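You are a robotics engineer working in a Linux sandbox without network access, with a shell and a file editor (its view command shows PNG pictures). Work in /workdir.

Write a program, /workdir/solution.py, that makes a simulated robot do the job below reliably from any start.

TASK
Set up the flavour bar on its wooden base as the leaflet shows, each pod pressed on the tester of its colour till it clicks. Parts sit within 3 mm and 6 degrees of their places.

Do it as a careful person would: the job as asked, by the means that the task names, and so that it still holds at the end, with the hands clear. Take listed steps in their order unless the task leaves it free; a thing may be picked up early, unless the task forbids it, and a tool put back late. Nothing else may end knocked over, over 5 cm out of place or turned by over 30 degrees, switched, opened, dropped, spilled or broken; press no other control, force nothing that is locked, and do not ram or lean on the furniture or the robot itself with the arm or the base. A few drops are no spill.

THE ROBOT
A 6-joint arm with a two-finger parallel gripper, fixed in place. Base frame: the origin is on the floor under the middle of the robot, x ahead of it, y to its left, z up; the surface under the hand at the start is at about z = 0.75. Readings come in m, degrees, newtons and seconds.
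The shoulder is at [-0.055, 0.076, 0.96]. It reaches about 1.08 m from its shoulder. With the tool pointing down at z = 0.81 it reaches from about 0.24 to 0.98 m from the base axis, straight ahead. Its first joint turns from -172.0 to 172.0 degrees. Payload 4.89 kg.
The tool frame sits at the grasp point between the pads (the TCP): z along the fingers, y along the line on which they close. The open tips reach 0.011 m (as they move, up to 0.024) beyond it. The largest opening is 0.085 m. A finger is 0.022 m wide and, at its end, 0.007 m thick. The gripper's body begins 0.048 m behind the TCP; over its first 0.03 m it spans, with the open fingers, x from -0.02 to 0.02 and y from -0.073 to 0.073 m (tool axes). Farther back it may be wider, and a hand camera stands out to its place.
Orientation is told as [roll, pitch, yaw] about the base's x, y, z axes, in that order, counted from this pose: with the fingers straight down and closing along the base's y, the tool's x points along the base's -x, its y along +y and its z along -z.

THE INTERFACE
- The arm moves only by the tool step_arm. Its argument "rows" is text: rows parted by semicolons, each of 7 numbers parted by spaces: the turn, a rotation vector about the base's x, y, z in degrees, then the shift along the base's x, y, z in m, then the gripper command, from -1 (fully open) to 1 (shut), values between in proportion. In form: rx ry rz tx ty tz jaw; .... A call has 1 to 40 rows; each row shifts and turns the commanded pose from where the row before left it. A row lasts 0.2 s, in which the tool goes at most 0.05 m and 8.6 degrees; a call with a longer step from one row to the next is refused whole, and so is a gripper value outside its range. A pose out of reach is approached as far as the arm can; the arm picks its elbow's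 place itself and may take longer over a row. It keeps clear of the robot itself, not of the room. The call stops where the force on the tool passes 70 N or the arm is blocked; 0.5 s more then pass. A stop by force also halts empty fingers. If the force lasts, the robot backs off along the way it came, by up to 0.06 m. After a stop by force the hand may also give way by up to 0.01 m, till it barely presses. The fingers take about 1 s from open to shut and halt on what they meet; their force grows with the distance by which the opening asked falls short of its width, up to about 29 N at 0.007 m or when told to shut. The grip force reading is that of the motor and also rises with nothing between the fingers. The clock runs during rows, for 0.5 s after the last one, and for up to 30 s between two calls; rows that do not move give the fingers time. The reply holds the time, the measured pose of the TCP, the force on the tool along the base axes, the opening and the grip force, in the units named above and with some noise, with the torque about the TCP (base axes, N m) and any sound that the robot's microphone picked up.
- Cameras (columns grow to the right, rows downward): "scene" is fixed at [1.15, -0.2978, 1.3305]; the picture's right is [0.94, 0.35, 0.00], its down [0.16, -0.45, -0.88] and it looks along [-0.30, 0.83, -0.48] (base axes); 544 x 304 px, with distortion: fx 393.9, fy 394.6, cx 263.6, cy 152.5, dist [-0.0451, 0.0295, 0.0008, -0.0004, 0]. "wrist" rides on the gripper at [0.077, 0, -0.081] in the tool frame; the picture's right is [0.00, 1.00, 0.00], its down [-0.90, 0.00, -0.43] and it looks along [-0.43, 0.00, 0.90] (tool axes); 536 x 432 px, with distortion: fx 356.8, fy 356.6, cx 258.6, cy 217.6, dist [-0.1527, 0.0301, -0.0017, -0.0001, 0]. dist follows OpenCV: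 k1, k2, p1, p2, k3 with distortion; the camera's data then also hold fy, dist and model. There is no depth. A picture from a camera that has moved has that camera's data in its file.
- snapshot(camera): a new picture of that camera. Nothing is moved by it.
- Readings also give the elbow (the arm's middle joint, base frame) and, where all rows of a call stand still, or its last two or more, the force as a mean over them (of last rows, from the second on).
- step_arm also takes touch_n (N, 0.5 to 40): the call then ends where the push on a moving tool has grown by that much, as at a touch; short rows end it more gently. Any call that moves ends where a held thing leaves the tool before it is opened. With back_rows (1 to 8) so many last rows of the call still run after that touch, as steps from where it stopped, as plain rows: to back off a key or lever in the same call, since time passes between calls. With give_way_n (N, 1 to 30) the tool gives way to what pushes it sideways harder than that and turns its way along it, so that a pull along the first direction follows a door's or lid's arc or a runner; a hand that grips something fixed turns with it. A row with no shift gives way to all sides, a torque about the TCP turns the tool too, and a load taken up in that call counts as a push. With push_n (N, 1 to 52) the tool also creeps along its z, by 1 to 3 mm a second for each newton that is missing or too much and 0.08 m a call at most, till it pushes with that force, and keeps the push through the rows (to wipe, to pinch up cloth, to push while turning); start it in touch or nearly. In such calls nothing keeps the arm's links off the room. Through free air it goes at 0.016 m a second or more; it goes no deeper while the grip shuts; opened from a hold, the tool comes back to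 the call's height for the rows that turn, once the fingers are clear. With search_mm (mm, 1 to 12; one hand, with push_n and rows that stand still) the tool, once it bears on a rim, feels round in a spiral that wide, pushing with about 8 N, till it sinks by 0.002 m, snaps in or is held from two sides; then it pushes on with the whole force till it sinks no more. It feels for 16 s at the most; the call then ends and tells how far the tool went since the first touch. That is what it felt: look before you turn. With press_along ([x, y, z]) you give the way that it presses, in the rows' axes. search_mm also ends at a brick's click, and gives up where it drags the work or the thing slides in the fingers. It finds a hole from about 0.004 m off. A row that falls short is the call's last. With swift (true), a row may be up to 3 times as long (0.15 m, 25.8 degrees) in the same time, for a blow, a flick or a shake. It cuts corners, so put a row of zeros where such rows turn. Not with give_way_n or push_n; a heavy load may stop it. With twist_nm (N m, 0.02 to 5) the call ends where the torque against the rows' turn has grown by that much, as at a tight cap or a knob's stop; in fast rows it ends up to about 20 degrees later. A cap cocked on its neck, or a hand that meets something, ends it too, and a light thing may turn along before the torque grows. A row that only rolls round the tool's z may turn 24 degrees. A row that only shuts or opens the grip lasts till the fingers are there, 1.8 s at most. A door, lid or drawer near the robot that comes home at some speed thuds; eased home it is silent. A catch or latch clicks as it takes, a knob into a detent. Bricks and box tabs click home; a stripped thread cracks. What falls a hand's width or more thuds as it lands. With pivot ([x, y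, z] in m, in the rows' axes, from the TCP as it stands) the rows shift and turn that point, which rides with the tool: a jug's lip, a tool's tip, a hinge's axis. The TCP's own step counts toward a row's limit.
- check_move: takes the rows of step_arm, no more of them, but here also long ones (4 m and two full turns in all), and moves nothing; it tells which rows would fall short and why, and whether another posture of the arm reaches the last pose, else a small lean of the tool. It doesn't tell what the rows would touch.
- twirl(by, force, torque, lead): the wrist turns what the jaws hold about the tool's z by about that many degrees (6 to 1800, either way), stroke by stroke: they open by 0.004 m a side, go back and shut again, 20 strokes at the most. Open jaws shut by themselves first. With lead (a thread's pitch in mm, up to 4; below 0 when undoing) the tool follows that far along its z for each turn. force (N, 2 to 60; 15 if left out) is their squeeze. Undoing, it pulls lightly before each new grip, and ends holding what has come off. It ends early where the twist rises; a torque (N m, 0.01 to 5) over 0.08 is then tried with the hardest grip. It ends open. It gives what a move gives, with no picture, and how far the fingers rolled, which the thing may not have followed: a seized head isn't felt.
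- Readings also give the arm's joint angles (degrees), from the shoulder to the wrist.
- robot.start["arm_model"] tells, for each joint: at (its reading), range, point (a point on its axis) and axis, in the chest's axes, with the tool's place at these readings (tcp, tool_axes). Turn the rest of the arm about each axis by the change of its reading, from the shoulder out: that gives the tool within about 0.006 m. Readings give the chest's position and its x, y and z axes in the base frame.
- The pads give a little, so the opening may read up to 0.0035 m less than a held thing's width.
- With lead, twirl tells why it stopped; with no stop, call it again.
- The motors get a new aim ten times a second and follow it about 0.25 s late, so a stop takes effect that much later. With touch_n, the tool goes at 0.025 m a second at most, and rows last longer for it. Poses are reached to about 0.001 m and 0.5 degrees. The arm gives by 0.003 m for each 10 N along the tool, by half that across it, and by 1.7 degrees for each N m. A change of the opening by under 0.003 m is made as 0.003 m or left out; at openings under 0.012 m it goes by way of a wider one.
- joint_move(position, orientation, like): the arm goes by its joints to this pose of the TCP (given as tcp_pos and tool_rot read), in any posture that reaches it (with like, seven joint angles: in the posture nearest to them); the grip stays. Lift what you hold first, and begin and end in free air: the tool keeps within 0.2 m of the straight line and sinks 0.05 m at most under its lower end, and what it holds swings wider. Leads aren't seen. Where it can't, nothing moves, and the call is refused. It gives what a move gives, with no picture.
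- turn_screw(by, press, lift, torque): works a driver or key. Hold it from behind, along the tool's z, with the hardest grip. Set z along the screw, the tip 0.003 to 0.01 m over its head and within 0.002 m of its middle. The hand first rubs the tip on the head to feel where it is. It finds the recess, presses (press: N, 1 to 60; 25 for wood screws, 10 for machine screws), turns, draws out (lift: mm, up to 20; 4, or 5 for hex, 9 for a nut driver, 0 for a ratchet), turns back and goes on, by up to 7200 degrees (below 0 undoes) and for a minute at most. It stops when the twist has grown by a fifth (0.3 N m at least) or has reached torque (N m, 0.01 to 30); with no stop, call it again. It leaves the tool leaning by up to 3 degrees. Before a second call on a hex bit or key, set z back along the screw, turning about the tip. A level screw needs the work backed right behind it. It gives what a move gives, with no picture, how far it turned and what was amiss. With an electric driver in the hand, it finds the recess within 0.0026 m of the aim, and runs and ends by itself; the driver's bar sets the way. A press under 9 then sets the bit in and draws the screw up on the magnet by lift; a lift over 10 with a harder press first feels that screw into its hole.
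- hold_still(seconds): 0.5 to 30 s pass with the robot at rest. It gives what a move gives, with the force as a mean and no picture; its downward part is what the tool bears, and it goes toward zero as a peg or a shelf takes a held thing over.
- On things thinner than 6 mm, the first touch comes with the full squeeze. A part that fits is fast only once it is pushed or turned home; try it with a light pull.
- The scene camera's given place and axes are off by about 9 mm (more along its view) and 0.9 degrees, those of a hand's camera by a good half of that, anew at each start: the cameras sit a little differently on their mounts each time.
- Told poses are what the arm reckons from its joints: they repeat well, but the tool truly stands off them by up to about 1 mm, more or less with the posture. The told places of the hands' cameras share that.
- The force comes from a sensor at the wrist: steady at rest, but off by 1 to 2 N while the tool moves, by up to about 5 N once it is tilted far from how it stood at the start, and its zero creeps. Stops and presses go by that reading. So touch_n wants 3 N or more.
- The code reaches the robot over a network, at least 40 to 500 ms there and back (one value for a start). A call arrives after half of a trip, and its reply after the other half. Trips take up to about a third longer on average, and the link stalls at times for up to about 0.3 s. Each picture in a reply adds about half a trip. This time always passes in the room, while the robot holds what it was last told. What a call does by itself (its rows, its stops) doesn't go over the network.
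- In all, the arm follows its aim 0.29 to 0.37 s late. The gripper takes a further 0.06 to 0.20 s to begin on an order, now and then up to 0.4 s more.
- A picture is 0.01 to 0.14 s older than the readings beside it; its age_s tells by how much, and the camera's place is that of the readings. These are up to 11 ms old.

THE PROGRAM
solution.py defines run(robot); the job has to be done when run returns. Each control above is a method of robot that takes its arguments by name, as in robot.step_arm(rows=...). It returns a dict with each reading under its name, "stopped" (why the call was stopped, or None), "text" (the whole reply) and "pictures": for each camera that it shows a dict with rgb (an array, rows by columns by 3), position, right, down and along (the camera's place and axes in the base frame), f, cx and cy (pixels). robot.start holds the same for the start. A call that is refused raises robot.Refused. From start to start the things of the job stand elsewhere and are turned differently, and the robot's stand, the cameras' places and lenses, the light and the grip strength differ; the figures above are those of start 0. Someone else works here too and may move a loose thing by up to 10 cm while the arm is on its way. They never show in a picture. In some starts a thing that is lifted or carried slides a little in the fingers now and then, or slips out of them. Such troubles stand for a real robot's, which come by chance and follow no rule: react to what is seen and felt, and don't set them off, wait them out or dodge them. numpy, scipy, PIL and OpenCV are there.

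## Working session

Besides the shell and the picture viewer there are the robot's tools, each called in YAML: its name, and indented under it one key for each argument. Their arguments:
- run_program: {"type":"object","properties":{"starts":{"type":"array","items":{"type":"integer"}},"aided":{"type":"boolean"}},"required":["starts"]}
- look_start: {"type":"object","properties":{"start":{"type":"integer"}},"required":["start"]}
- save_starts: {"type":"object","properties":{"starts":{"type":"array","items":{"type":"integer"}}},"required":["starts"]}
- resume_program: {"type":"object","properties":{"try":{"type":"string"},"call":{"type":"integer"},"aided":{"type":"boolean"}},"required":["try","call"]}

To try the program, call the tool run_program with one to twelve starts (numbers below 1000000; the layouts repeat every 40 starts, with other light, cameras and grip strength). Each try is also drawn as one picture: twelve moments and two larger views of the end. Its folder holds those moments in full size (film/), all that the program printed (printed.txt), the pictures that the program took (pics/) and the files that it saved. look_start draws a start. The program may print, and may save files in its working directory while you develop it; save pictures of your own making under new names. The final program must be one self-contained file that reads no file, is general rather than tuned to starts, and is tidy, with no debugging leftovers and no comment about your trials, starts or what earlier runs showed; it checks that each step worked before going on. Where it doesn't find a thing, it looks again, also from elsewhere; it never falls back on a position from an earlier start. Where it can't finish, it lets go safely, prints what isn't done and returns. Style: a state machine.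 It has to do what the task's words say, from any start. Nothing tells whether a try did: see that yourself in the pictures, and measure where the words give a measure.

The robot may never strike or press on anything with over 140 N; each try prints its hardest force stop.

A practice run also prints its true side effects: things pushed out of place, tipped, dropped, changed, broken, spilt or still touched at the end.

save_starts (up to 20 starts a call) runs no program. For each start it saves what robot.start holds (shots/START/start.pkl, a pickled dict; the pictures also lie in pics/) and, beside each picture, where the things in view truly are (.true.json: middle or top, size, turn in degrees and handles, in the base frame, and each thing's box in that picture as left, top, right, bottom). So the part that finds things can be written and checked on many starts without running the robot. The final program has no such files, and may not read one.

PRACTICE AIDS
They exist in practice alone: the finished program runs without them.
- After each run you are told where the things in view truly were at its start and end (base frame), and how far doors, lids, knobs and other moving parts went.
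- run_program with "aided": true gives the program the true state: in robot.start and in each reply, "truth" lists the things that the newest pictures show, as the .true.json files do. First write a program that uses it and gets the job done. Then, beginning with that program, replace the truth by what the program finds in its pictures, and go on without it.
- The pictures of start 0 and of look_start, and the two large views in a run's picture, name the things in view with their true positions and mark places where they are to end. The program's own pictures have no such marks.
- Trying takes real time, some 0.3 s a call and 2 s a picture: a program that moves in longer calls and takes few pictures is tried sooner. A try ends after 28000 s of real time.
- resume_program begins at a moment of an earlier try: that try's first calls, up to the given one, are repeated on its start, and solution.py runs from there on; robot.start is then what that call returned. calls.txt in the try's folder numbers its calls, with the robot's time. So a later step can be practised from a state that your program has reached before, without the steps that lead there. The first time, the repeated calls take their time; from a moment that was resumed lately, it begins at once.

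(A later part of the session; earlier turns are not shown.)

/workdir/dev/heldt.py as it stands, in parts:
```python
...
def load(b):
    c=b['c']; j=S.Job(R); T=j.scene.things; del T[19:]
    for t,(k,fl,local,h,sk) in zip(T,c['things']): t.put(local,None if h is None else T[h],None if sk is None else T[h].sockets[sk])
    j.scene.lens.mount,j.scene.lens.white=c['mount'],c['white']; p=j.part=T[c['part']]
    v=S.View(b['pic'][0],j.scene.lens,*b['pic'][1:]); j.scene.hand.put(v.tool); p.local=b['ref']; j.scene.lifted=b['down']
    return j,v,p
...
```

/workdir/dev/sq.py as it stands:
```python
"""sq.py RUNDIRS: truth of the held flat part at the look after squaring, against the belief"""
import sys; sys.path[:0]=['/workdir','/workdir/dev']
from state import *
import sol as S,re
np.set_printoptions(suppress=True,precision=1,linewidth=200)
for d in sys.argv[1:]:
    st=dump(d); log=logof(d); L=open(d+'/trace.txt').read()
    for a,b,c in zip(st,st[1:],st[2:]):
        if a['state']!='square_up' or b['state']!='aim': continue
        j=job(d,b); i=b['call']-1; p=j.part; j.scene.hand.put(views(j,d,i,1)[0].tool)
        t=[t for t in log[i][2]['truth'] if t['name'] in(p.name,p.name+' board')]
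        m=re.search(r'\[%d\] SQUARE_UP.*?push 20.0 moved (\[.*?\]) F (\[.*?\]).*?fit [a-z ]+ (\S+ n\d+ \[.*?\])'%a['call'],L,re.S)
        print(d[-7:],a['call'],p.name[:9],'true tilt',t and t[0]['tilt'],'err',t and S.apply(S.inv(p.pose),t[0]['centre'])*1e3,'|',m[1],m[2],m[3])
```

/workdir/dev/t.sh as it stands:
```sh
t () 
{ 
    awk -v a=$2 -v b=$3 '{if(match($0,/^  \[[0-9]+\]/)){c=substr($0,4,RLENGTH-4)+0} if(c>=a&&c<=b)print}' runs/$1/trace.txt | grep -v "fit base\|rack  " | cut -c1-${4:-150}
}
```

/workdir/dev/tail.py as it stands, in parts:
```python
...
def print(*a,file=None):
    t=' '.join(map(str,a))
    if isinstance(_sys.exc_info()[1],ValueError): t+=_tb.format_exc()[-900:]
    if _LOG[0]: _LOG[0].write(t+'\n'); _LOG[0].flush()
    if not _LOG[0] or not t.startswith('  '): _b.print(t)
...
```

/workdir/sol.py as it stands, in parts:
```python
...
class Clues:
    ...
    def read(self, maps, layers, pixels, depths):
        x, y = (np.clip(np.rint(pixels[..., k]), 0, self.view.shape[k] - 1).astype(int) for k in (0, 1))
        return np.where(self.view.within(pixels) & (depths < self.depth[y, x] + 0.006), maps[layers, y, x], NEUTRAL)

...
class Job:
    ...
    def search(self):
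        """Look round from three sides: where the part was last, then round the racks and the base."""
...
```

```bash
cd /workdir; export OMP_NUM_THREADS=1; sed -i 's/push 20.0 moved/push 2..0 moved/' dev/sq.py; . dev/t.sh; t 024_start21 205 232; t 024_start3 240 256;  t 024_start36 196 222; python3 dev/sq.py runs/024_* 2>&1 | cut -c1-130
```

```text
  [207] GRASP header
       feel 5.0 False left 1.0  F [-0.6, -2.5, -0.2]
       grip 4.0
  [210] LIFT header
     ## INJECTED SLIDE header 8 -4
  [212] CARRY header
       fit header         0.53 n25 [-0.  -0.1 -0.   0.  -0.  -0. ]
       fit header         0.50 n25 [ 0.  -0.1 -0.  -0.   0.  -0. ]
       fit header         0.58 n25 [ 1.6 -0.   1.6  0.   2.2 -0. ]
  [214] AIM header
       feel 4.0 False left 0.6 short 51.4 of 40.0 F [0.6, 1.3, -0.5]
       fit header         0.63 n25 [-0. -0. -0.  0. -0. -0.]
       fit header         0.72 n27 [-0.  -0.   0.  -0.  -0.1 -0. ]
       fit header         0.77 n29 [ 0.   0.1  3.9 -0.  -6.1  0. ]
       fit post           0.00 n2 [-0. -0.  0. -0. -0. -0.]
       fit post           0.00 n2 [-0. -0.  0. -0. -0. -0.]
       fit post           0.69 n87 [ 0.1  0.1 -0.  -0.3  0.2  0. ]
       fit post           0.69 n87 [ 0.   0.1 -0.  -0.2  0.3  0.1]
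  [217] INSERT header
       feel 4.0 True left 51.6 short 45.6 of 40.0 F [0.3, 1.5, 0.8]
  [220] SQUARE_UP header
       feel 4.0 True left 52.2 short -58.6 of 40.0 F [1.5, 0.6, -2.1]
       push 28.0 moved [ -0.9   2.5 -21.1] F [-1.9, 0.0, 26.3]
       feel 4.0 True left 36.4 short -79.4 of 40.0 F [0.5, 0.8, 0.6]
       fit header         0.01 n25 [-0.  0.  0. -0.  0. -0.]
  [227] AIM header
header: the base is no longer where it was
  [229] RECOVER header
  [230] CARRY header
       fit header         0.00 n25 [ 0.  0.  0. -0.  0.  0.]
       fit header         0.00 n25 [-0. -0. -0. -0. -0. -0.]
       fit header         0.21 n25 [ 0.7  0.   0.7 -0.   1.5  0. ]
  [232] SET_DOWN header
       feel 4.0 False left 1.7 short -110.8 of 40.0 F [0.3, -0.1, -0.1]
header: it was set down
  [240] AIM header
       feel 4.0 False left 0.9 short 51.9 of 40.0 F [0.0, 0.1, 0.7]
       fit header         0.50 n26 [-0.   0.1 -0.  -0.   0.   0. ]
       fit header         0.51 n26 [ 0.   0.1 -0.1  0.   0.1  0. ]
       fit header         0.53 n26 [-0.1  0.  -0.4  0.   0.3 -0. ]
       fit post           0.69 n78 [-0.2 -0.1 -0.   0.2 -0.2  0.5]
       fit post           0.34 n39 [-0.   0.  -0.  -0.  -0.2  0. ]
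       fit post           0.42 n54 [ 0. -0. -0. -0.  0. -0.]
       fit post           0.42 n34 [ 0.  -0.3 -0.   3.4  0.5  0.1]
       fit header         0.55 n26 [-0.  0. -0.  0.  0.  0.]
       fit header         0.59 n27 [ 0.   0.1 -0.1  0.   0.2  0. ]
       fit header         0.60 n26 [-0.1 -0.  -0.6  0.   0.7  0. ]
       fit post           0.04 n28 [-0.  0. -0. -0. -0. -0.]
       fit post           0.36 n39 [-0.1 -0.1  0.   3.3 -1.  -0. ]
       fit post           0.00 n41 [ 0. -0. -0.  0.  0.  0.]
       fit post           0.38 n40 [ 0.  -0.2 -0.   3.3  0.1  0.1]
  [245] INSERT header
       feel 4.0 True left 42.9 short 36.9 of 40.0 F [0.3, -0.4, 0.9]
  [248] SQUARE_UP header
       feel 4.0 True left 84.5 short -28.5 of 40.0 F [0.7, -0.2, 4.3]
       push 28.0 moved [ 0.1  2.4 -3.9] F [-4.6, 5.6, 28.3]
       feel 4.0 True left 90.1 short -27.9 of 40.0 F [0.5, -0.5, 4.0]
       fit header         0.17 n40 [ 0.2  0.   0.  -0.  -0.  -0. ]
  [255] AIM header
header: the base is no longer where it was
  [196] CARRY header
       fit header         0.67 n22 [-0. -0.  0. -0. -0.  0.]
       fit header         0.76 n22 [ 0. -0.  0.  0. -0.  0.]
       fit header         0.72 n22 [-0.  -0.   0.1 -0.  -0.3  0. ]
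  [198] AIM header
       feel 4.0 False left 1.1 short 52.0 of 40.0 F [0.7, 0.4, 2.7]
       fit header         0.75 n22 [-0.   0.1  0.  -0.  -0.   0.1]
       fit header         0.82 n22 [-0.   0.1  0.  -0.  -0.   0.1]
       fit header         0.78 n22 [-0.1  0.1  0.2 -0.  -0.8  0.1]
       fit post           0.11 n23 [ 0. -0.  0.  0. -0. -0.]
       fit post           0.35 n16 [ 0.   0.1 -0.  -3.4  0.1  0. ]
       fit post           0.09 n62 [-0.1  0.1 -0.  -0.5 -0.2 -0. ]
       fit post           0.45 n63 [ 0.  -0.1 -0.  -0.2  1.1  0. ]
  [201] INSERT header
       feel 4.0 True left 32.5 short 26.5 of 40.0 F [0.6, -0.1, 1.4]
       feel 8.0 True left 30.0 short 24.0 of 40.0 F [1.1, 0.6, -0.2]
       feel 14.0 False left 4.2 short -2.0 of 40.0 F [-1.5, -2.0, 6.7]
header: it sticks on the way in
  [206] RECOVER header
  [207] CARRY header
       fit header         0.49 n22 [ 0.  -0.2 -0.   0.1  0.  -0. ]
       fit header         0.50 n22 [ 0.  -0.2 -0.   0.   0.  -0. ]
       fit header         0.51 n22 [ 0.1 -0.2 -0.2  0.   0.8 -0. ]
  [209] AIM header
       feel 4.0 False left 0.6 short 50.5 of 40.0 F [0.9, 0.1, 0.7]
       fit header         0.47 n22 [-0.   0.2  0.  -0.  -0.   0. ]
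       fit header         0.48 n22 [-0.   0.2  0.  -0.  -0.   0. ]
       fit header         0.48 n22 [-0.1  0.2  0.1 -0.  -0.5  0. ]
       fit post           0.06 n17 [ 0. -0. -0.  0.  0. -0.]
       fit post           0.80 n13 [-0.   0.1  0.  -3.5 -0.6 -0.1]
       fit post           0.37 n64 [ 0.   0.  -0.   0.   0.1  0. ]
       fit post           0.37 n64 [ 0.   0.  -0.  -0.   0.4  0. ]
       fit header         0.47 n22 [-0.   0.1  0.  -0.  -0.   0. ]
       fit header         0.48 n22 [-0.   0.1  0.  -0.  -0.   0. ]
       fit header         0.48 n22 [-0.   0.1  0.1 -0.  -0.2  0. ]
       fit post           0.00 n13 [-0.  0.  0. -0. -0. -0.]
       fit post           0.30 n13 [ 0.   0.1 -0.  -3.1  0.6  0. ]
       fit post           0.63 n10 [-0.  -0.   0.   0.1 -0.   0. ]
       fit post           0.37 n49 [ 0.   0.   0.  -0.   0.1  0. ]
       fit post           0.36 n47 [ 0.   0.  -0.  -0.1  0.4 -0. ]
  [214] SQUARE_UP header
header: the hand has met something on its way
  [215] RECOVER header
  [216] CARRY header
       fit header         0.20 n22 [ 0.  -0.1 -0.   0.   0.  -0. ]
       fit header         0.21 n22 [ 0.  -0.1 -0.   0.   0.  -0. ]
       fit header         0.19 n22 [ 0.  -0.1 -0.1  0.   0.2 -0. ]
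  [218] SET_DOWN header
       feel 4.0 True left 84.9 short -39.6 of 40.0 F [1.2, 0.7, 0.8]
header: it was set down
_start0 32 tobacco p true tilt 0 err [-0.   0.1 -1.2] | [ 0.8 -0.2 -1.4] [-2.9, -1.4, 27.0] 0.82 n35 [ 0.5  0.3  0.1  0.   0.  -0.
_start0 78 menthol p true tilt 0 err [-0.3 -0.2 -1.1] | [ 0.3  0.2 -1.3] [-4.3, -2.7, 28.1] 0.85 n17 [ 2.   0.1  0.   0.  -0.1 -0.
_start0 107 vanilla p true tilt 1 err [-0.1 -0.3 -0.6] | [ 2.7  1.  -5.9] [2.5, 0.3, 26.9] 1.00 n45 [-0.7  0.  -0.3  0.   0.  -0. 
_start0 136 cherry pl true tilt 0 err [-0.3 -0.  -0.8] | [ 0.8 -0.1 -1.2] [-3.0, -3.2, 26.9] 0.96 n49 [-0.1  0.6 -0.2  0.  -0.2 -0
_start0 316 header true tilt 1 err [-0.3 -0.3 -0.9] | [-0.5  0.6 -3.6] [-2.6, -3.9, 27.3] 0.99 n72 [ 0.1 -0.6 -0.1  0.1 -0.2 -0. ]
start21 32 tobacco p true tilt 1 err [ 0.3 -0.2 -1.3] | [ 2.5 -1.6 -5.6] [2.4, -8.7, 24.2] 0.61 n33 [-0.4 -0.4 -0.1  0.  -0.   0. 
start21 61 menthol p true tilt 1 err [-0.8 -0.7 -1.2] | [ 3.  -1.3 -6.2] [0.6, -6.7, 27.6] 0.61 n36 [ 0.7  0.2  0.1 -0.   0.1 -0. 
start21 99 vanilla p true tilt 0 err [ 0.3 -0.1 -1.8] | [-0.5  1.4 -6.8] [-4.9, 3.1, 26.9] 0.77 n47 [ 0.1  0.2  0.1  0.   0.1 -0. 
start21 134 cherry pl true tilt 0 err [-0.3  1.3 -1.7] | [-0.5  1.9 -6.2] [-4.7, 3.7, 23.0] 0.10 n54 [ 0.3 -0.   0.   0.   0.   0.
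start21 220 header true tilt 47 err [-11.9  -0.3  56.8] | [ -0.9   2.5 -21.1] [-1.9, 0.0, 26.3] 0.01 n25 [-0.  0.  0. -0.  0. -0.]
start25 32 tobacco p true tilt 2 err [-0.3 -0.4 -0.4] | [ 2.3  1.2 -0.6] [-2.6, -0.5, 28.2] 0.91 n27 [ 0.8  0.   0.  -0.   0.  -0.
start25 61 menthol p true tilt 1 err [ 0.7  1.1 -0.1] | [ 0.   0.8 -0.8] [-7.2, 1.3, 26.8] 0.25 n56 [-0.1  0.1 -0.  -0.   0.   0. 
start25 133 vanilla p true tilt 10 err [ 3.5 -0.3  1.8] | [-0.5 -0.2 -0.4] [-7.4, -3.3, 26.8] 0.20 n12 [ 0.   0.1 -0.   0.   0.   
start25 185 vanilla p true tilt 14 err [3.5 0.7 2.9] | [-0.   0.  -0.2] [-6.7, -3.1, 27.9] 0.45 n16 [ 0.   0.2 -0.   0.  -0.   0. 
start25 231 vanilla p true tilt 26 err [-1.8  0.1  4.5] | [-0.1  0.3 -0.1] [-6.7, -3.2, 28.7] 0.51 n29 [-0.2  0.2  0.   0.   0.   
start25 274 vanilla p true tilt 25 err [-3.9  0.5  5. ] | [-0.2 -0.4 -0. ] [-6.8, -3.6, 27.5] 0.17 n29 [-0.1  0.   0.   0.   0.   
start25 353 vanilla p true tilt 26 err [-3.  -0.3  5.3] | [ 0.3  0.2 -0.1] [-6.3, -3.3, 29.4] 0.63 n53 [ 0.2  0.7 -0.  -0.   0.   
start25 396 vanilla p true tilt 26 err [-1.1 -1.   4.6] | [-0.2  0.5 -0. ] [-5.8, -3.1, 28.0] 0.62 n29 [ 0.4 -0.  -0.  -0.  -0.   
start25 439 vanilla p true tilt 26 err [-4.   0.3  5.7] | [ 0.2 -0.3 -0.1] [-6.0, -2.5, 27.3] 0.37 n41 [-0.1  0.7 -0.   0.   0.   
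start25 482 vanilla p true tilt 25 err [-3.1 -0.9  4.9] | [-0.2  0.4 -0.1] [-6.0, -2.5, 27.3] 0.50 n29 [ 0.2  0.1 -0.  -0.  -0.   
start25 525 vanilla p true tilt 26 err [-1.5  0.3  5. ] | [ 0.   0.1 -0.1] [-5.7, -2.7, 28.9] 0.65 n29 [-1.1  0.4  0.  -0.   0.   
start25 571 vanilla p true tilt 25 err [-3.5 -0.2  4.8] | [-0.2  0.3 -0.1] [-6.7, -3.3, 27.4] 0.59 n41 [-0.1  0.3 -0.  -0.  -0.   
start25 616 vanilla p true tilt 25 err [-2.9  0.1  4.3] | [ 0.1  0.3 -0.1] [-6.4, -3.4, 27.2] 0.50 n29 [ 0.1  0.1 -0.  -0.  -0.   
start25 659 vanilla p true tilt 26 err [-2.   0.5  5.6] | [-0.4 -0.3 -0. ] [-6.2, -3.4, 28.8] 0.45 n29 [-0.4  0.2  0.   0.   0.   
start25 704 vanilla p true tilt 27 err [-1.7 -0.1  5.2] | [-0.   0.6 -0.1] [-5.2, -2.2, 29.2] 0.63 n31 [ 2.2 -0.  -0.1 -0.  -0.1  
start25 962 header true tilt 1 err [-1.3  0.3 -0.4] | [ 1.8 -0.5 -3.4] [2.6, -4.0, 27.5] 0.87 n69 [ 1.2 -0.9  0.3  0.   0.2  0.4]
_start3 32 tobacco p true tilt 0 err [ 0.3 -0.2 -1. ] | [ 1.7 -0.4 -1.2] [-3.4, -4.0, 28.3] 0.77 n25 [ 1.2 -0.9  0.2 -0.   0.1  0.
_start3 61 menthol p true tilt 1 err [ 2.  -0.  -5.9] | [ 2.9 -2.2 -5.2] [3.5, -4.4, 23.9] 0.69 n29 [-2.4 -0.3 -0.2 -0.  -0.   0. 
_start3 98 menthol p true tilt 1 err [-1.3  0.1 -1.7] | [ 1.6 -0.6 -1.6] [-3.2, -4.8, 27.5] 0.49 n28 [-0.9  0.3 -0.1 -0.  -0.  -0.
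_start3 127 vanilla p true tilt 1 err [ 0.1  0.5 -0.4] | [ 0.1  1.2 -1. ] [-4.7, -1.8, 27.1] 0.80 n43 [ 0.2 -0.2  0.  -0.1 -0.   0
_start3 159 cherry pl true tilt 5 err [-0.1  0.8  0.4] | [-1.5  2.7 -3.6] [-7.6, 2.0, 24.6] 0.50 n34 [-1.6  0.3 -0.1  0.  -0.1 -0.
_start3 248 header true tilt 4 err [-14.6   1.   75.1] | [ 0.1  2.4 -3.9] [-4.6, 5.6, 28.3] 0.17 n40 [ 0.2  0.   0.  -0.  -0.  -0.
_start3 295 header true tilt 2 err [0.1 0.1 2.4] | [  1.1  -0.2 -22.4] [0.3, -5.1, 27.7] 1.00 n30 [-0.   0.4 -0.  -0.1  0.   0.1]
_start3 346 tobacco p true tilt 63 err [-2.6  0.1  4.2] | [ 1.   0.3 -0.1] [-2.0, -1.1, 25.9] 0.22 n30 [-0.1 -0.   0.  -0.   0.  -
_start3 395 tobacco p true tilt 67 err [-0.3  0.3  3.9] | [ 1.3 -0.7 -1. ] [-1.9, -3.8, 27.1] 0.29 n26 [ 0.  -0.1  0.   0.  -0.  -
start31 32 tobacco p true tilt 1 err [-1.2 -0.4 -0.7] | [ 1.3  2.4 -5.8] [0.5, 4.7, 26.0] 0.94 n45 [ 1.3  0.2 -0.3 -0.  -0.1  0. ]
start31 61 menthol p true tilt 1 err [-0.5 -0.  -0.5] | [ 2.8  3.  -4.9] [2.7, 4.9, 24.6] 1.00 n43 [ 3.6 -0.3 -0.4  0.   0.  -0. ]
start31 90 vanilla p true tilt 0 err [-0.7  0.1 -0.5] | [ 1.  -0.4 -1.1] [-5.0, -3.8, 27.7] 0.83 n17 [-0.9  0.1  0.2  0.  -0.   0.
start31 119 cherry pl true tilt 1 err [ 1.7 -1.5 -0.2] | [ 0.7 -1.  -4. ] [-5.0, -5.2, 21.5] 0.56 n38 [ 2.  -0.3 -0.3  0.  -0.  -0
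start31 167 cherry pl true tilt 0 err [-0.6 -0.3 -0.2] | [ 0.9  0.4 -2.1] [-5.1, -3.8, 27.1] 0.87 n39 [ 2.6 -0.3 -0.3 -0.  -0.  -0
start31 250 header true tilt 1 err [-2.1  1.4  0.8] | [-2.5  3.1 -8.7] [-8.7, 4.5, 19.1] 0.00 n27 [-0.1  0.   0.  -0.   0.   0. ]
start36 32 tobacco p true tilt 0 err [-0.3  0.8  0.3] | [ 2.8  1.7 -5.2] [3.3, 2.5, 25.4] 0.96 n32 [ 0.8  0.1 -0.2 -0.   0.1  0. ]
start36 83 vanilla p true tilt 0 err [2.7 1.  0.5] | [ 0.2  0.6 -6.1] [-2.8, -3.1, 24.9] 0.00 n6 [-0. -0.  0.  0. -0. -0.]
start36 129 cherry pl true tilt 1 err [-0.3  0.8  0.4] | [ 0.6 -0.1 -1. ] [-7.1, -4.9, 28.7] 0.88 n26 [-0.9  0.3  0.1 -0.   0.   0
start36 252 header true tilt 2 err [-1.2 -1.3  9.8] | [ 3.4 -1.1 -3. ] [3.5, -3.6, 27.2] 0.00 n78 [-0. -0.  0.  0.  0.  0.]
start36 270 header true tilt 2 err [-0.5 -0.8 10.1] | [ 2.4 -1.3 -2.1] [0.9, -1.8, 28.5] 0.54 n77 [ 0.7 -0.6  0.   0.   0.  -0. ]
start36 288 header true tilt 2 err [ 0.7 -0.6 11.1] | [ 4.  -2.4 -2.1] [2.4, -2.6, 26.5] 0.23 n67 [-0.2 -0.   0.   0.   0.  -0. ]
start36 325 header true tilt 3 err [ 1.1  0.1 10. ] | [ 2.  -1.5 -3. ] [3.1, -4.1, 27.3] 0.90 n74 [-0.5 -0.8  0.   0.   0.   0. ]
start36 343 header true tilt 2 err [ 1.4 -1.1 11.4] | [ 4.1 -0.7 -2.2] [2.8, -2.4, 26.6] 0.03 n80 [ 0. -0.  0. -0. -0. -0.]
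start36 361 header true tilt 3 err [ 3.3  0.1 10.2] | [ 2.4 -0.3 -1.6] [0.8, -1.8, 28.4] 0.50 n67 [ 1.5 -0.6  0.   0.  -0.1 -0. ]
start36 414 header true tilt 5 err [2.  0.3 7.2] | [-0.1  1.4 -9.9] [-1.7, -1.6, 27.2] 0.43 n52 [-0.  -0.4  0.   0.   0.   0.1]
start36 513 header true tilt 1 err [13.9 -1.2 -0.3] | [-0.7  1.4 -0.7] [-1.0, -0.3, 27.0] 0.20 n31 [ 0.  -0.2 -0.   0.   0.   0. ]
start50 32 tobacco p true tilt 7 err [-1.8 -1.   0.2] | [ 0.3  2.4 -2.3] [-6.2, 3.4, 25.3] 0.60 n51 [ 1.2 -0.1  0.2  0.  -0.   0. 
start50 64 menthol p true tilt 9 err [-0.1 -0.3  1.1] | [-0.   0.9 -0.9] [-4.5, 1.7, 27.6] 0.69 n41 [-2.8  0.1 -0.2 -0.   0.1 -0. 
start50 96 vanilla p true tilt 0 err [-1.1  0.2 -0.2] | [ 0.9 -1.2 -1.4] [-4.0, -4.2, 26.4] 1.00 n47 [-1.7  0.1 -0.5 -0.  -0.1  0.
start50 125 cherry pl true tilt 1 err [-1.  -0.4 -0.3] | [ 1.8 -1.  -6. ] [-3.0, -6.7, 27.4] 0.98 n47 [-1.2 -0.3 -0.3  0.   0.   0
start50 195 header true tilt 1 err [-1.3  0.4 -0.3] | [ -0.    0.4 -21.3] [-5.2, 2.4, 27.1] 1.00 n60 [-1.   0.2 -0.   0.   0.1 -0.
_start8 32 tobacco p true tilt 1 err [ 0.2 -1.5 -2.6] | [-2.   2.2 -3.8] [-9.3, 1.7, 23.9] 0.31 n26 [ 0.4 -0.2  0.   0.   0.1  0. 
_start8 70 menthol p true tilt 1 err [ 0.  -0.4 -2.4] | [-0.4  0.8 -0.7] [-5.8, -3.6, 27.9] 1.00 n15 [ 0.6 -0.2 -0.1 -0.   0.1  0.
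_start8 119 vanilla p true tilt 0 err [-0.2 -0.3 -2.8] | [ 3.6 -2.  -5.6] [2.5, -5.7, 25.0] 0.80 n29 [-2.1 -0.8 -0.3 -0.  -0.1  0.
_start8 150 cherry pl true tilt 0 err [ 0.   0.2 -2.1] | [ 3.2 -1.7 -5.9] [2.4, -6.2, 27.2] 0.98 n33 [-0.9 -0.4 -0.2 -0.   0.   0.
_start8 240 header true tilt 1 err [ 1.8 -1.  -2.9] | [-0.1  0.8 -2.1] [-0.3, -4.6, 28.6] 0.50 n25 [ 1.6 -0.  -0.1  0.  -0.   0. ]
```

```bash
cd /workdir; export OMP_NUM_THREADS=1; . dev/t.sh; t 024_start25 100 142 | grep -v "fit .* plate"; grep -n "left the tool" -B14 runs/024_start25/trace.txt | grep -v "fit " | head -30; cat dev/fz.py
```

```text
  [100] CHOOSE_GRASP menthol plate
       plan cost 2.7 w4 open16 tilt 1/0 lean 2.0 at [-8.9  0.  26.5] goal base 
  [100] APPROACH menthol plate
  [103] GRASP menthol plate
       feel 5.0 False left 1.1  F [-0.1, -0.2, 0.2]
       grip 4.0
  [106] LIFT menthol plate
  [108] CARRY menthol plate
  [110] AIM menthol plate
       feel 4.0 False left 0.8 short 22.8 of 12.0 F [-0.1, 0.2, 0.5]
  [113] INSERT menthol plate
       feel 4.0 True left 6.6 short 0.6 of 12.0 F [0.8, -0.3, 0.8]
  [115] RELEASE menthol plate
  [117] CHECK menthol plate
  [118] JUDGE menthol plate
  [118] LOCATE vanilla plate
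  [120] CHOOSE_GRASP vanilla plate
       plan cost 3.5 w4 open16 tilt 0/0 lean 3.0 at [ 8.9  0.  26.5] goal base 
  [120] APPROACH vanilla plate
  [123] GRASP vanilla plate
       feel 5.0 False left 0.6  F [0.3, -0.4, 0.5]
       grip 4.0
  [126] LIFT vanilla plate
     ## INJECTED SLIDE vanilla plate 13 4
  [128] CARRY vanilla plate
  [130] AIM vanilla plate
       feel 4.0 False left 0.7 short 22.9 of 12.0 F [0.2, 0.1, 0.5]
  [133] SQUARE_UP vanilla plate
       feel 4.0 True left 26.5 short 15.2 of 12.0 F [0.5, 0.4, 1.4]
       push 28.0 moved [-0.5 -0.2 -0.4] F [-7.4, -3.3, 26.8]
       feel 4.0 True left 31.5 short 15.2 of 12.0 F [-0.2, 0.5, 0.7]
  [140] AIM vanilla plate
  [142] INSERT vanilla plate
       feel 4.0 True left 14.0 short 8.0 of 12.0 F [0.5, 0.3, 0.7]
       feel 4.0 True left 14.0 short 8.0 of 12.0 F [0.4, 0.5, 0.8]
       feel 4.0 True left 14.0 short 8.0 of 12.0 F [0.6, 0.7, 1.2]
       feel 4.0 True left 19.4 short 13.4 of 12.0 F [0.4, 0.5, 0.0]
       feel 4.0 True left 19.4 short 13.4 of 12.0 F [0.6, 0.5, 0.6]
       feel 4.0 True left 13.4 short 7.4 of 12.0 F [0.4, 0.8, 0.9]
       feel 4.0 True left 14.5 short 8.5 of 12.0 F [0.5, 0.6, 0.8]
       feel 4.0 True left 13.7 short 7.7 of 12.0 F [0.8, -0.5, 1.0]
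       feel 4.0 True left 14.1 short 8.1 of 12.0 F [1.1, -0.6, 1.1]
       feel 4.0 True left 13.6 short 7.6 of 12.0 F [0.3, 1.1, 0.7]
       feel 4.0 True left 14.3 short 8.3 of 12.0 F [-0.1, 1.5, 0.9]
vanilla plate: it does not go in
1048-  [768] LOCATE cherry plate
1051-  [770] CHOOSE_GRASP cherry plate
1052-       plan cost 0.9 w4 open16 tilt 0/0 lean 0.0 at [11.9  0.  26.5] goal base 
1053-  [770] APPROACH cherry plate
1056-  [773] GRASP cherry plate
1057-       feel 5.0 False left 0.2  F [0.1, 0.2, 0.1]
1058-       grip 4.0
1059-  [776] LIFT cherry plate
1060-     ## INJECTED SLIDE cherry plate 12 4
1061-  [778] CARRY cherry plate
1062:     !![778] heard=thud stopped=stopped in row 7: the held thing left the tool; the commanded pose is now the measured one
1063:cherry plate: stopped in row 7: the held thing left the tool; the commanded pose is now the measured one
"""fz.py RUNDIR a b: readings of the calls a..b"""
import sys,pickle
log=pickle.load(open(sys.argv[1]+'/rec.pkl','rb'))
for i in range(int(sys.argv[2]),int(sys.argv[3])+1):
    n,kw,r=log[i]
    if n=='snapshot': print(i,'snap'); continue
    print(i,kw.get('rows','').count(';')+1,{k:v for k,v in kw.items() if k!='rows'} or '',r.get('tcp_pos'),r.get('tool_rot'),r.get('contact_force'),r.get('ft_torque'),r.get('gripper_width'),(r.get('stopped') or '')[:40])
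```

View /workdir/runs/024_start25/film.png

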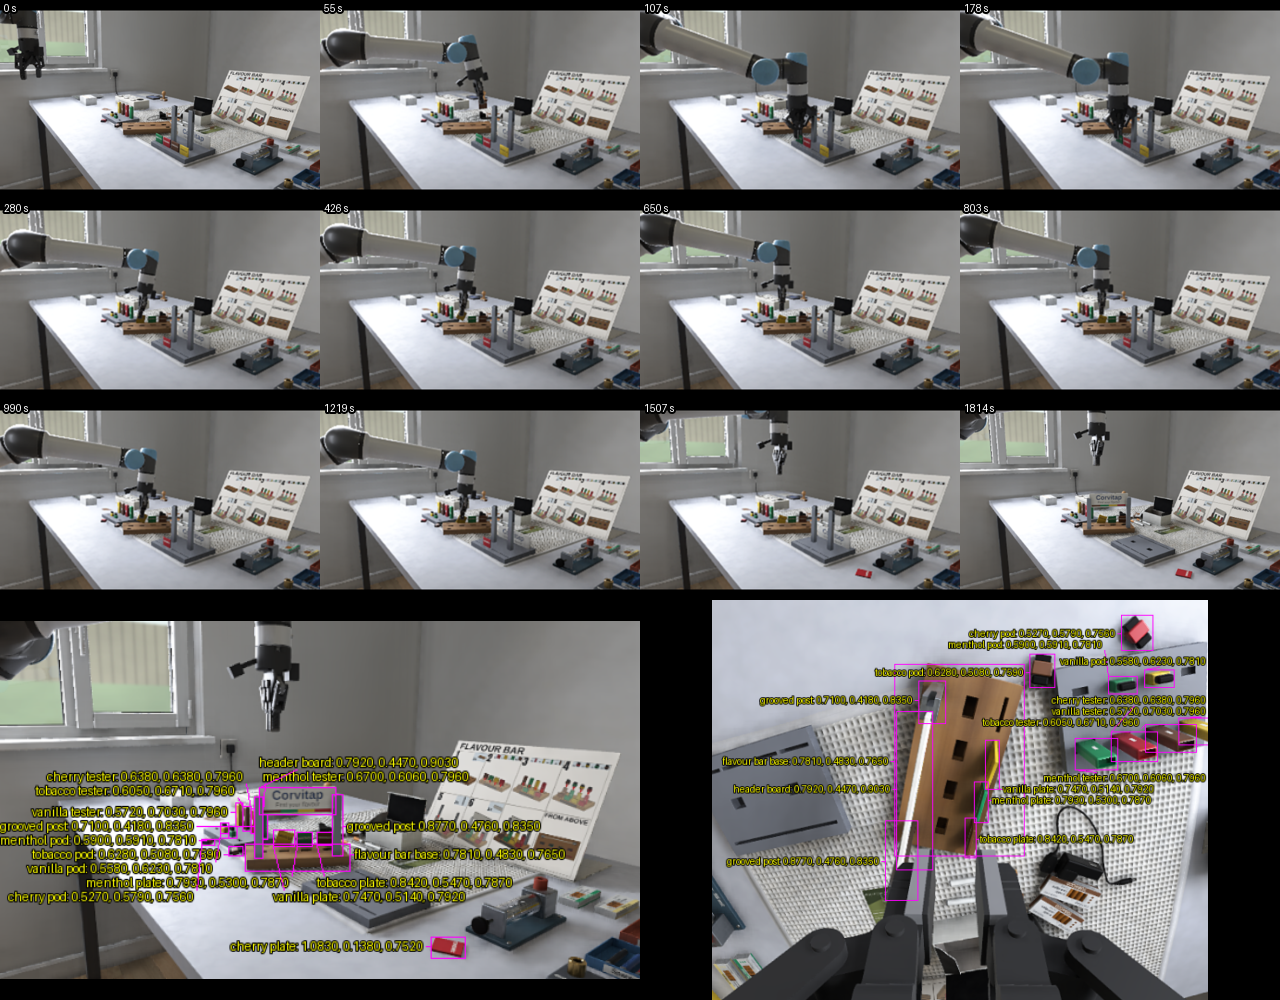

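```bash
cd /workdir; export OMP_NUM_THREADS=1; python3 dev/fz.py runs/024_start25 775 779; python3 - <<'E'
import pickle,glob,numpy as np
np.set_printoptions(suppress=True,precision=3,linewidth=200)
log=pickle.load(open('runs/024_start25/rec.pkl','rb'))
print(log[778][1]['rows'].replace(';','\n'))
# all real slips so far
for d in sorted(glob.glob('runs/01[3-9]_*')+glob.glob('runs/02*')):
    try: tr=open(d+'/trace.txt').read()
    except: continue
    import re
    ms=list(re.finditer(r'!!\[(\d+)\] heard=(\S+) stopped=stopped in row (\d+): the held thing left.*\n(.*?):',tr))
    if not ms: continue
    log=pickle.load(open(d+'/rec.pkl','rb'))
    for m in ms:
        i=int(m[1]); rows=np.array([r.split() for r in log[i][1]['rows'].split(';')],float); k=int(m[3])
        nxt=re.search(r'seek %s True \[(.*?)\]'%m[4],tr[m.end():])
        p=np.array(log[i][2]['tcp_pos'])
        q=np.array(nxt[1].split(),float)/1e3 if nxt else None
        print(d[5:],m[4][:14],'row %d/%d'%(k,len(rows)),'step',rows[max(k-2,0),3:6],'at',p,'flew',None if q is None else (q-p)[:2])
E
```

```text
775 1  [0.9031, 0.2603, 0.8067] [-0.2, 0.4, 135.4] [0.0, 0.3, 0.1] [-0.05, -0.02, -0.01] 0.004 
776 3  [0.9029, 0.2601, 0.813] [-0.2, 0.4, 135.4] [0.0, 0.2, -0.7] [-0.03, -0.02, -0.03] 0.004 
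777 5  [0.9028, 0.2611, 0.8346] [-0.2, 0.4, 135.4] [0.2, 0.5, -0.5] [-0.08, 0.01, -0.03] 0.004 
778 21  [0.8644, 0.3011, 0.9191] [0.3, 0.7, 115.1] [0.4, 0.2, -0.3] [-0.05, 0.03, -0.03] 0.0 stopped in row 7: the held thing left th
779 5  [0.8643, 0.3015, 0.9687] [0.3, 0.6, 115.3] [0.2, 0.6, -0.6] [-0.08, 0.02, -0.03] 0.0 
0.000000 0.000000 0.000000 0.000000 0.000000 0.030000 1.000000
0.000000 -0.000000 -0.000000 0.000000 0.000000 0.030000 1.000000
0.000000 -0.000000 -0.000000 0.000000 0.000000 0.030000 1.000000
0.000000 -0.000000 -0.000000 0.000000 0.000000 0.000000 1.000000
-0.040004 0.210098 -7.241334 -0.013667 0.014427 -0.001874 1.000000
-0.072008 0.200177 -7.241367 -0.013667 0.014427 -0.001874 1.000000
-0.104012 0.190256 -7.241246 -0.013667 0.014427 -0.001874 1.000000
-0.136016 0.180336 -7.240969 -0.013667 0.014427 -0.001874 1.000000
-0.168017 0.170417 -7.240537 -0.013667 0.014427 -0.001874 1.000000
-0.200017 0.160499 -7.239951 -0.013667 0.014427 -0.001874 1.000000
-0.232014 0.150582 -7.239209 -0.013667 0.014427 -0.001874 1.000000
-0.264007 0.140666 -7.238313 -0.013667 0.014427 -0.001874 1.000000
-0.295997 0.130752 -7.237261 -0.013667 0.014427 -0.001874 1.000000
-0.327981 0.120840 -7.236054 -0.013667 0.014427 -0.001874 1.000000
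-0.359960 0.110931 -7.234693 -0.013667 0.014427 -0.001874 1.000000
-0.391932 0.101023 -7.233176 -0.013667 0.014427 -0.001874 1.000000
-0.423898 0.091118 -7.231505 -0.013667 0.014427 -0.001874 1.000000
-0.455856 0.081216 -7.229679 -0.013667 0.014427 -0.001874 1.000000
-0.487805 0.071317 -7.227698 -0.013667 0.014427 -0.001874 1.000000
-0.519746 0.061421 -7.225562 -0.013667 0.014427 -0.001874 1.000000
0.000000 0.000000 0.000000 0.000000 0.000000 0.000000 1.000000
014_start2 tobacco plate row 9/21 step [-0.002  0.015  0.001] at [0.698 0.343 0.888] flew [ 0.037 -0.062]
014_start25 tobacco pod row 7/22 step [-0.003  0.015  0.005] at [0.549 0.426 0.821] flew [ 0.088 -0.017]
015_start14 tobacco pod row 4/4 step [0.    0.    0.005] at [0.467 0.386 0.79 ] flew [-0.013 -0.012]
015_start7 menthol plate row 8/18 step [-0.023  0.003 -0.008] at [0.681 0.339 0.857] flew [-0.001 -0.089]
015_start7 vanilla tester row 10/19 step [ 0.018 -0.018 -0.001] at [0.601 0.614 0.945] flew [0.01  0.118]
015_start7 tobacco pod row 13/13 step [ 0.004 -0.038 -0.01 ] at [0.603 0.214 0.787] flew [-0.002  0.065]
019_start46 post row 13/15 step [-0.018  0.013  0.005] at [0.677 0.479 0.999] flew [-0.075 -0.061]
019_start49 cherry plate row 6/6 step [ 0.    -0.     0.006] at [0.831 0.191 0.834] flew [-0.006  0.005]
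019_start50 vanilla tester row 4/13 step [ 0.003 -0.028  0.025] at [0.584 0.529 0.953] flew [0.029 0.003]
019_start51 header row 6/6 step [-0.    -0.     0.006] at [0.847 0.258 0.852] flew [ 0. -0.]
019_start54 cherry pod row 5/12 step [ 0.003 -0.029  0.006] at [0.454 0.451 0.817] flew [-0.01   0.103]
019_start8 cherry plate row 5/10 step [0. 0. 0.] at [0.76  0.319 0.887] flew [ 0.008 -0.029]
020_start16 header row 5/18 step [-0.017  0.006  0.011] at [0.739 0.317 0.898] flew [0.093 0.01 ]
020_start16 header row 24/29 step [-0.012  0.002  0.008] at [0.578 0.374 0.99 ] flew [ 0.067 -0.003]
020_start16 header row 9/13 step [-0.004  0.001 -0.006] at [0.801 0.254 0.976] flew [0.061 0.069]
020_start52 vanilla pod row 7/15 step [ 0.014 -0.013  0.009] at [0.465 0.511 0.878] flew [-0.066  0.024]
020_start54 vanilla tester row 5/13 step [ 0.019 -0.028  0.004] at [0.56  0.583 0.891] flew [-0.041  0.057]
021_start25 vanilla plate row 3/3 step [-0.001  0.001  0.033] at [0.728 0.535 0.907] flew [-0.     0.001]
021_start3 cherry plate row 9/30 step [-0.004  0.016  0.002] at [0.771 0.234 0.87 ] flew [ 0.066 -0.084]
021_start50 cherry plate row 7/8 step [-0.022  0.026  0.005] at [0.713 0.236 0.898] flew [ 0.    -0.083]
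024_start0 menthol plate row 5/5 step [ 0.    -0.     0.005] at [0.832 0.353 0.834] flew [ 0.004 -0.003]
024_start0 cherry plate row 9/15 step [-0.001  0.029  0.007] at [0.823 0.344 0.87 ] flew [ 0.009 -0.062]
024_start0 post row 6/20 step [-0.017  0.011  0.003] at [0.855 0.326 0.966] flew [-0.012 -0.133]
024_start25 cherry plate row 7/21 step [-0.014  0.014 -0.002] at [0.864 0.301 0.919] flew None
024_start8 vanilla plate row 5/5 step [-0.     0.     0.005] at [0.889 0.268 0.834] flew [-0.004  0.005]
```

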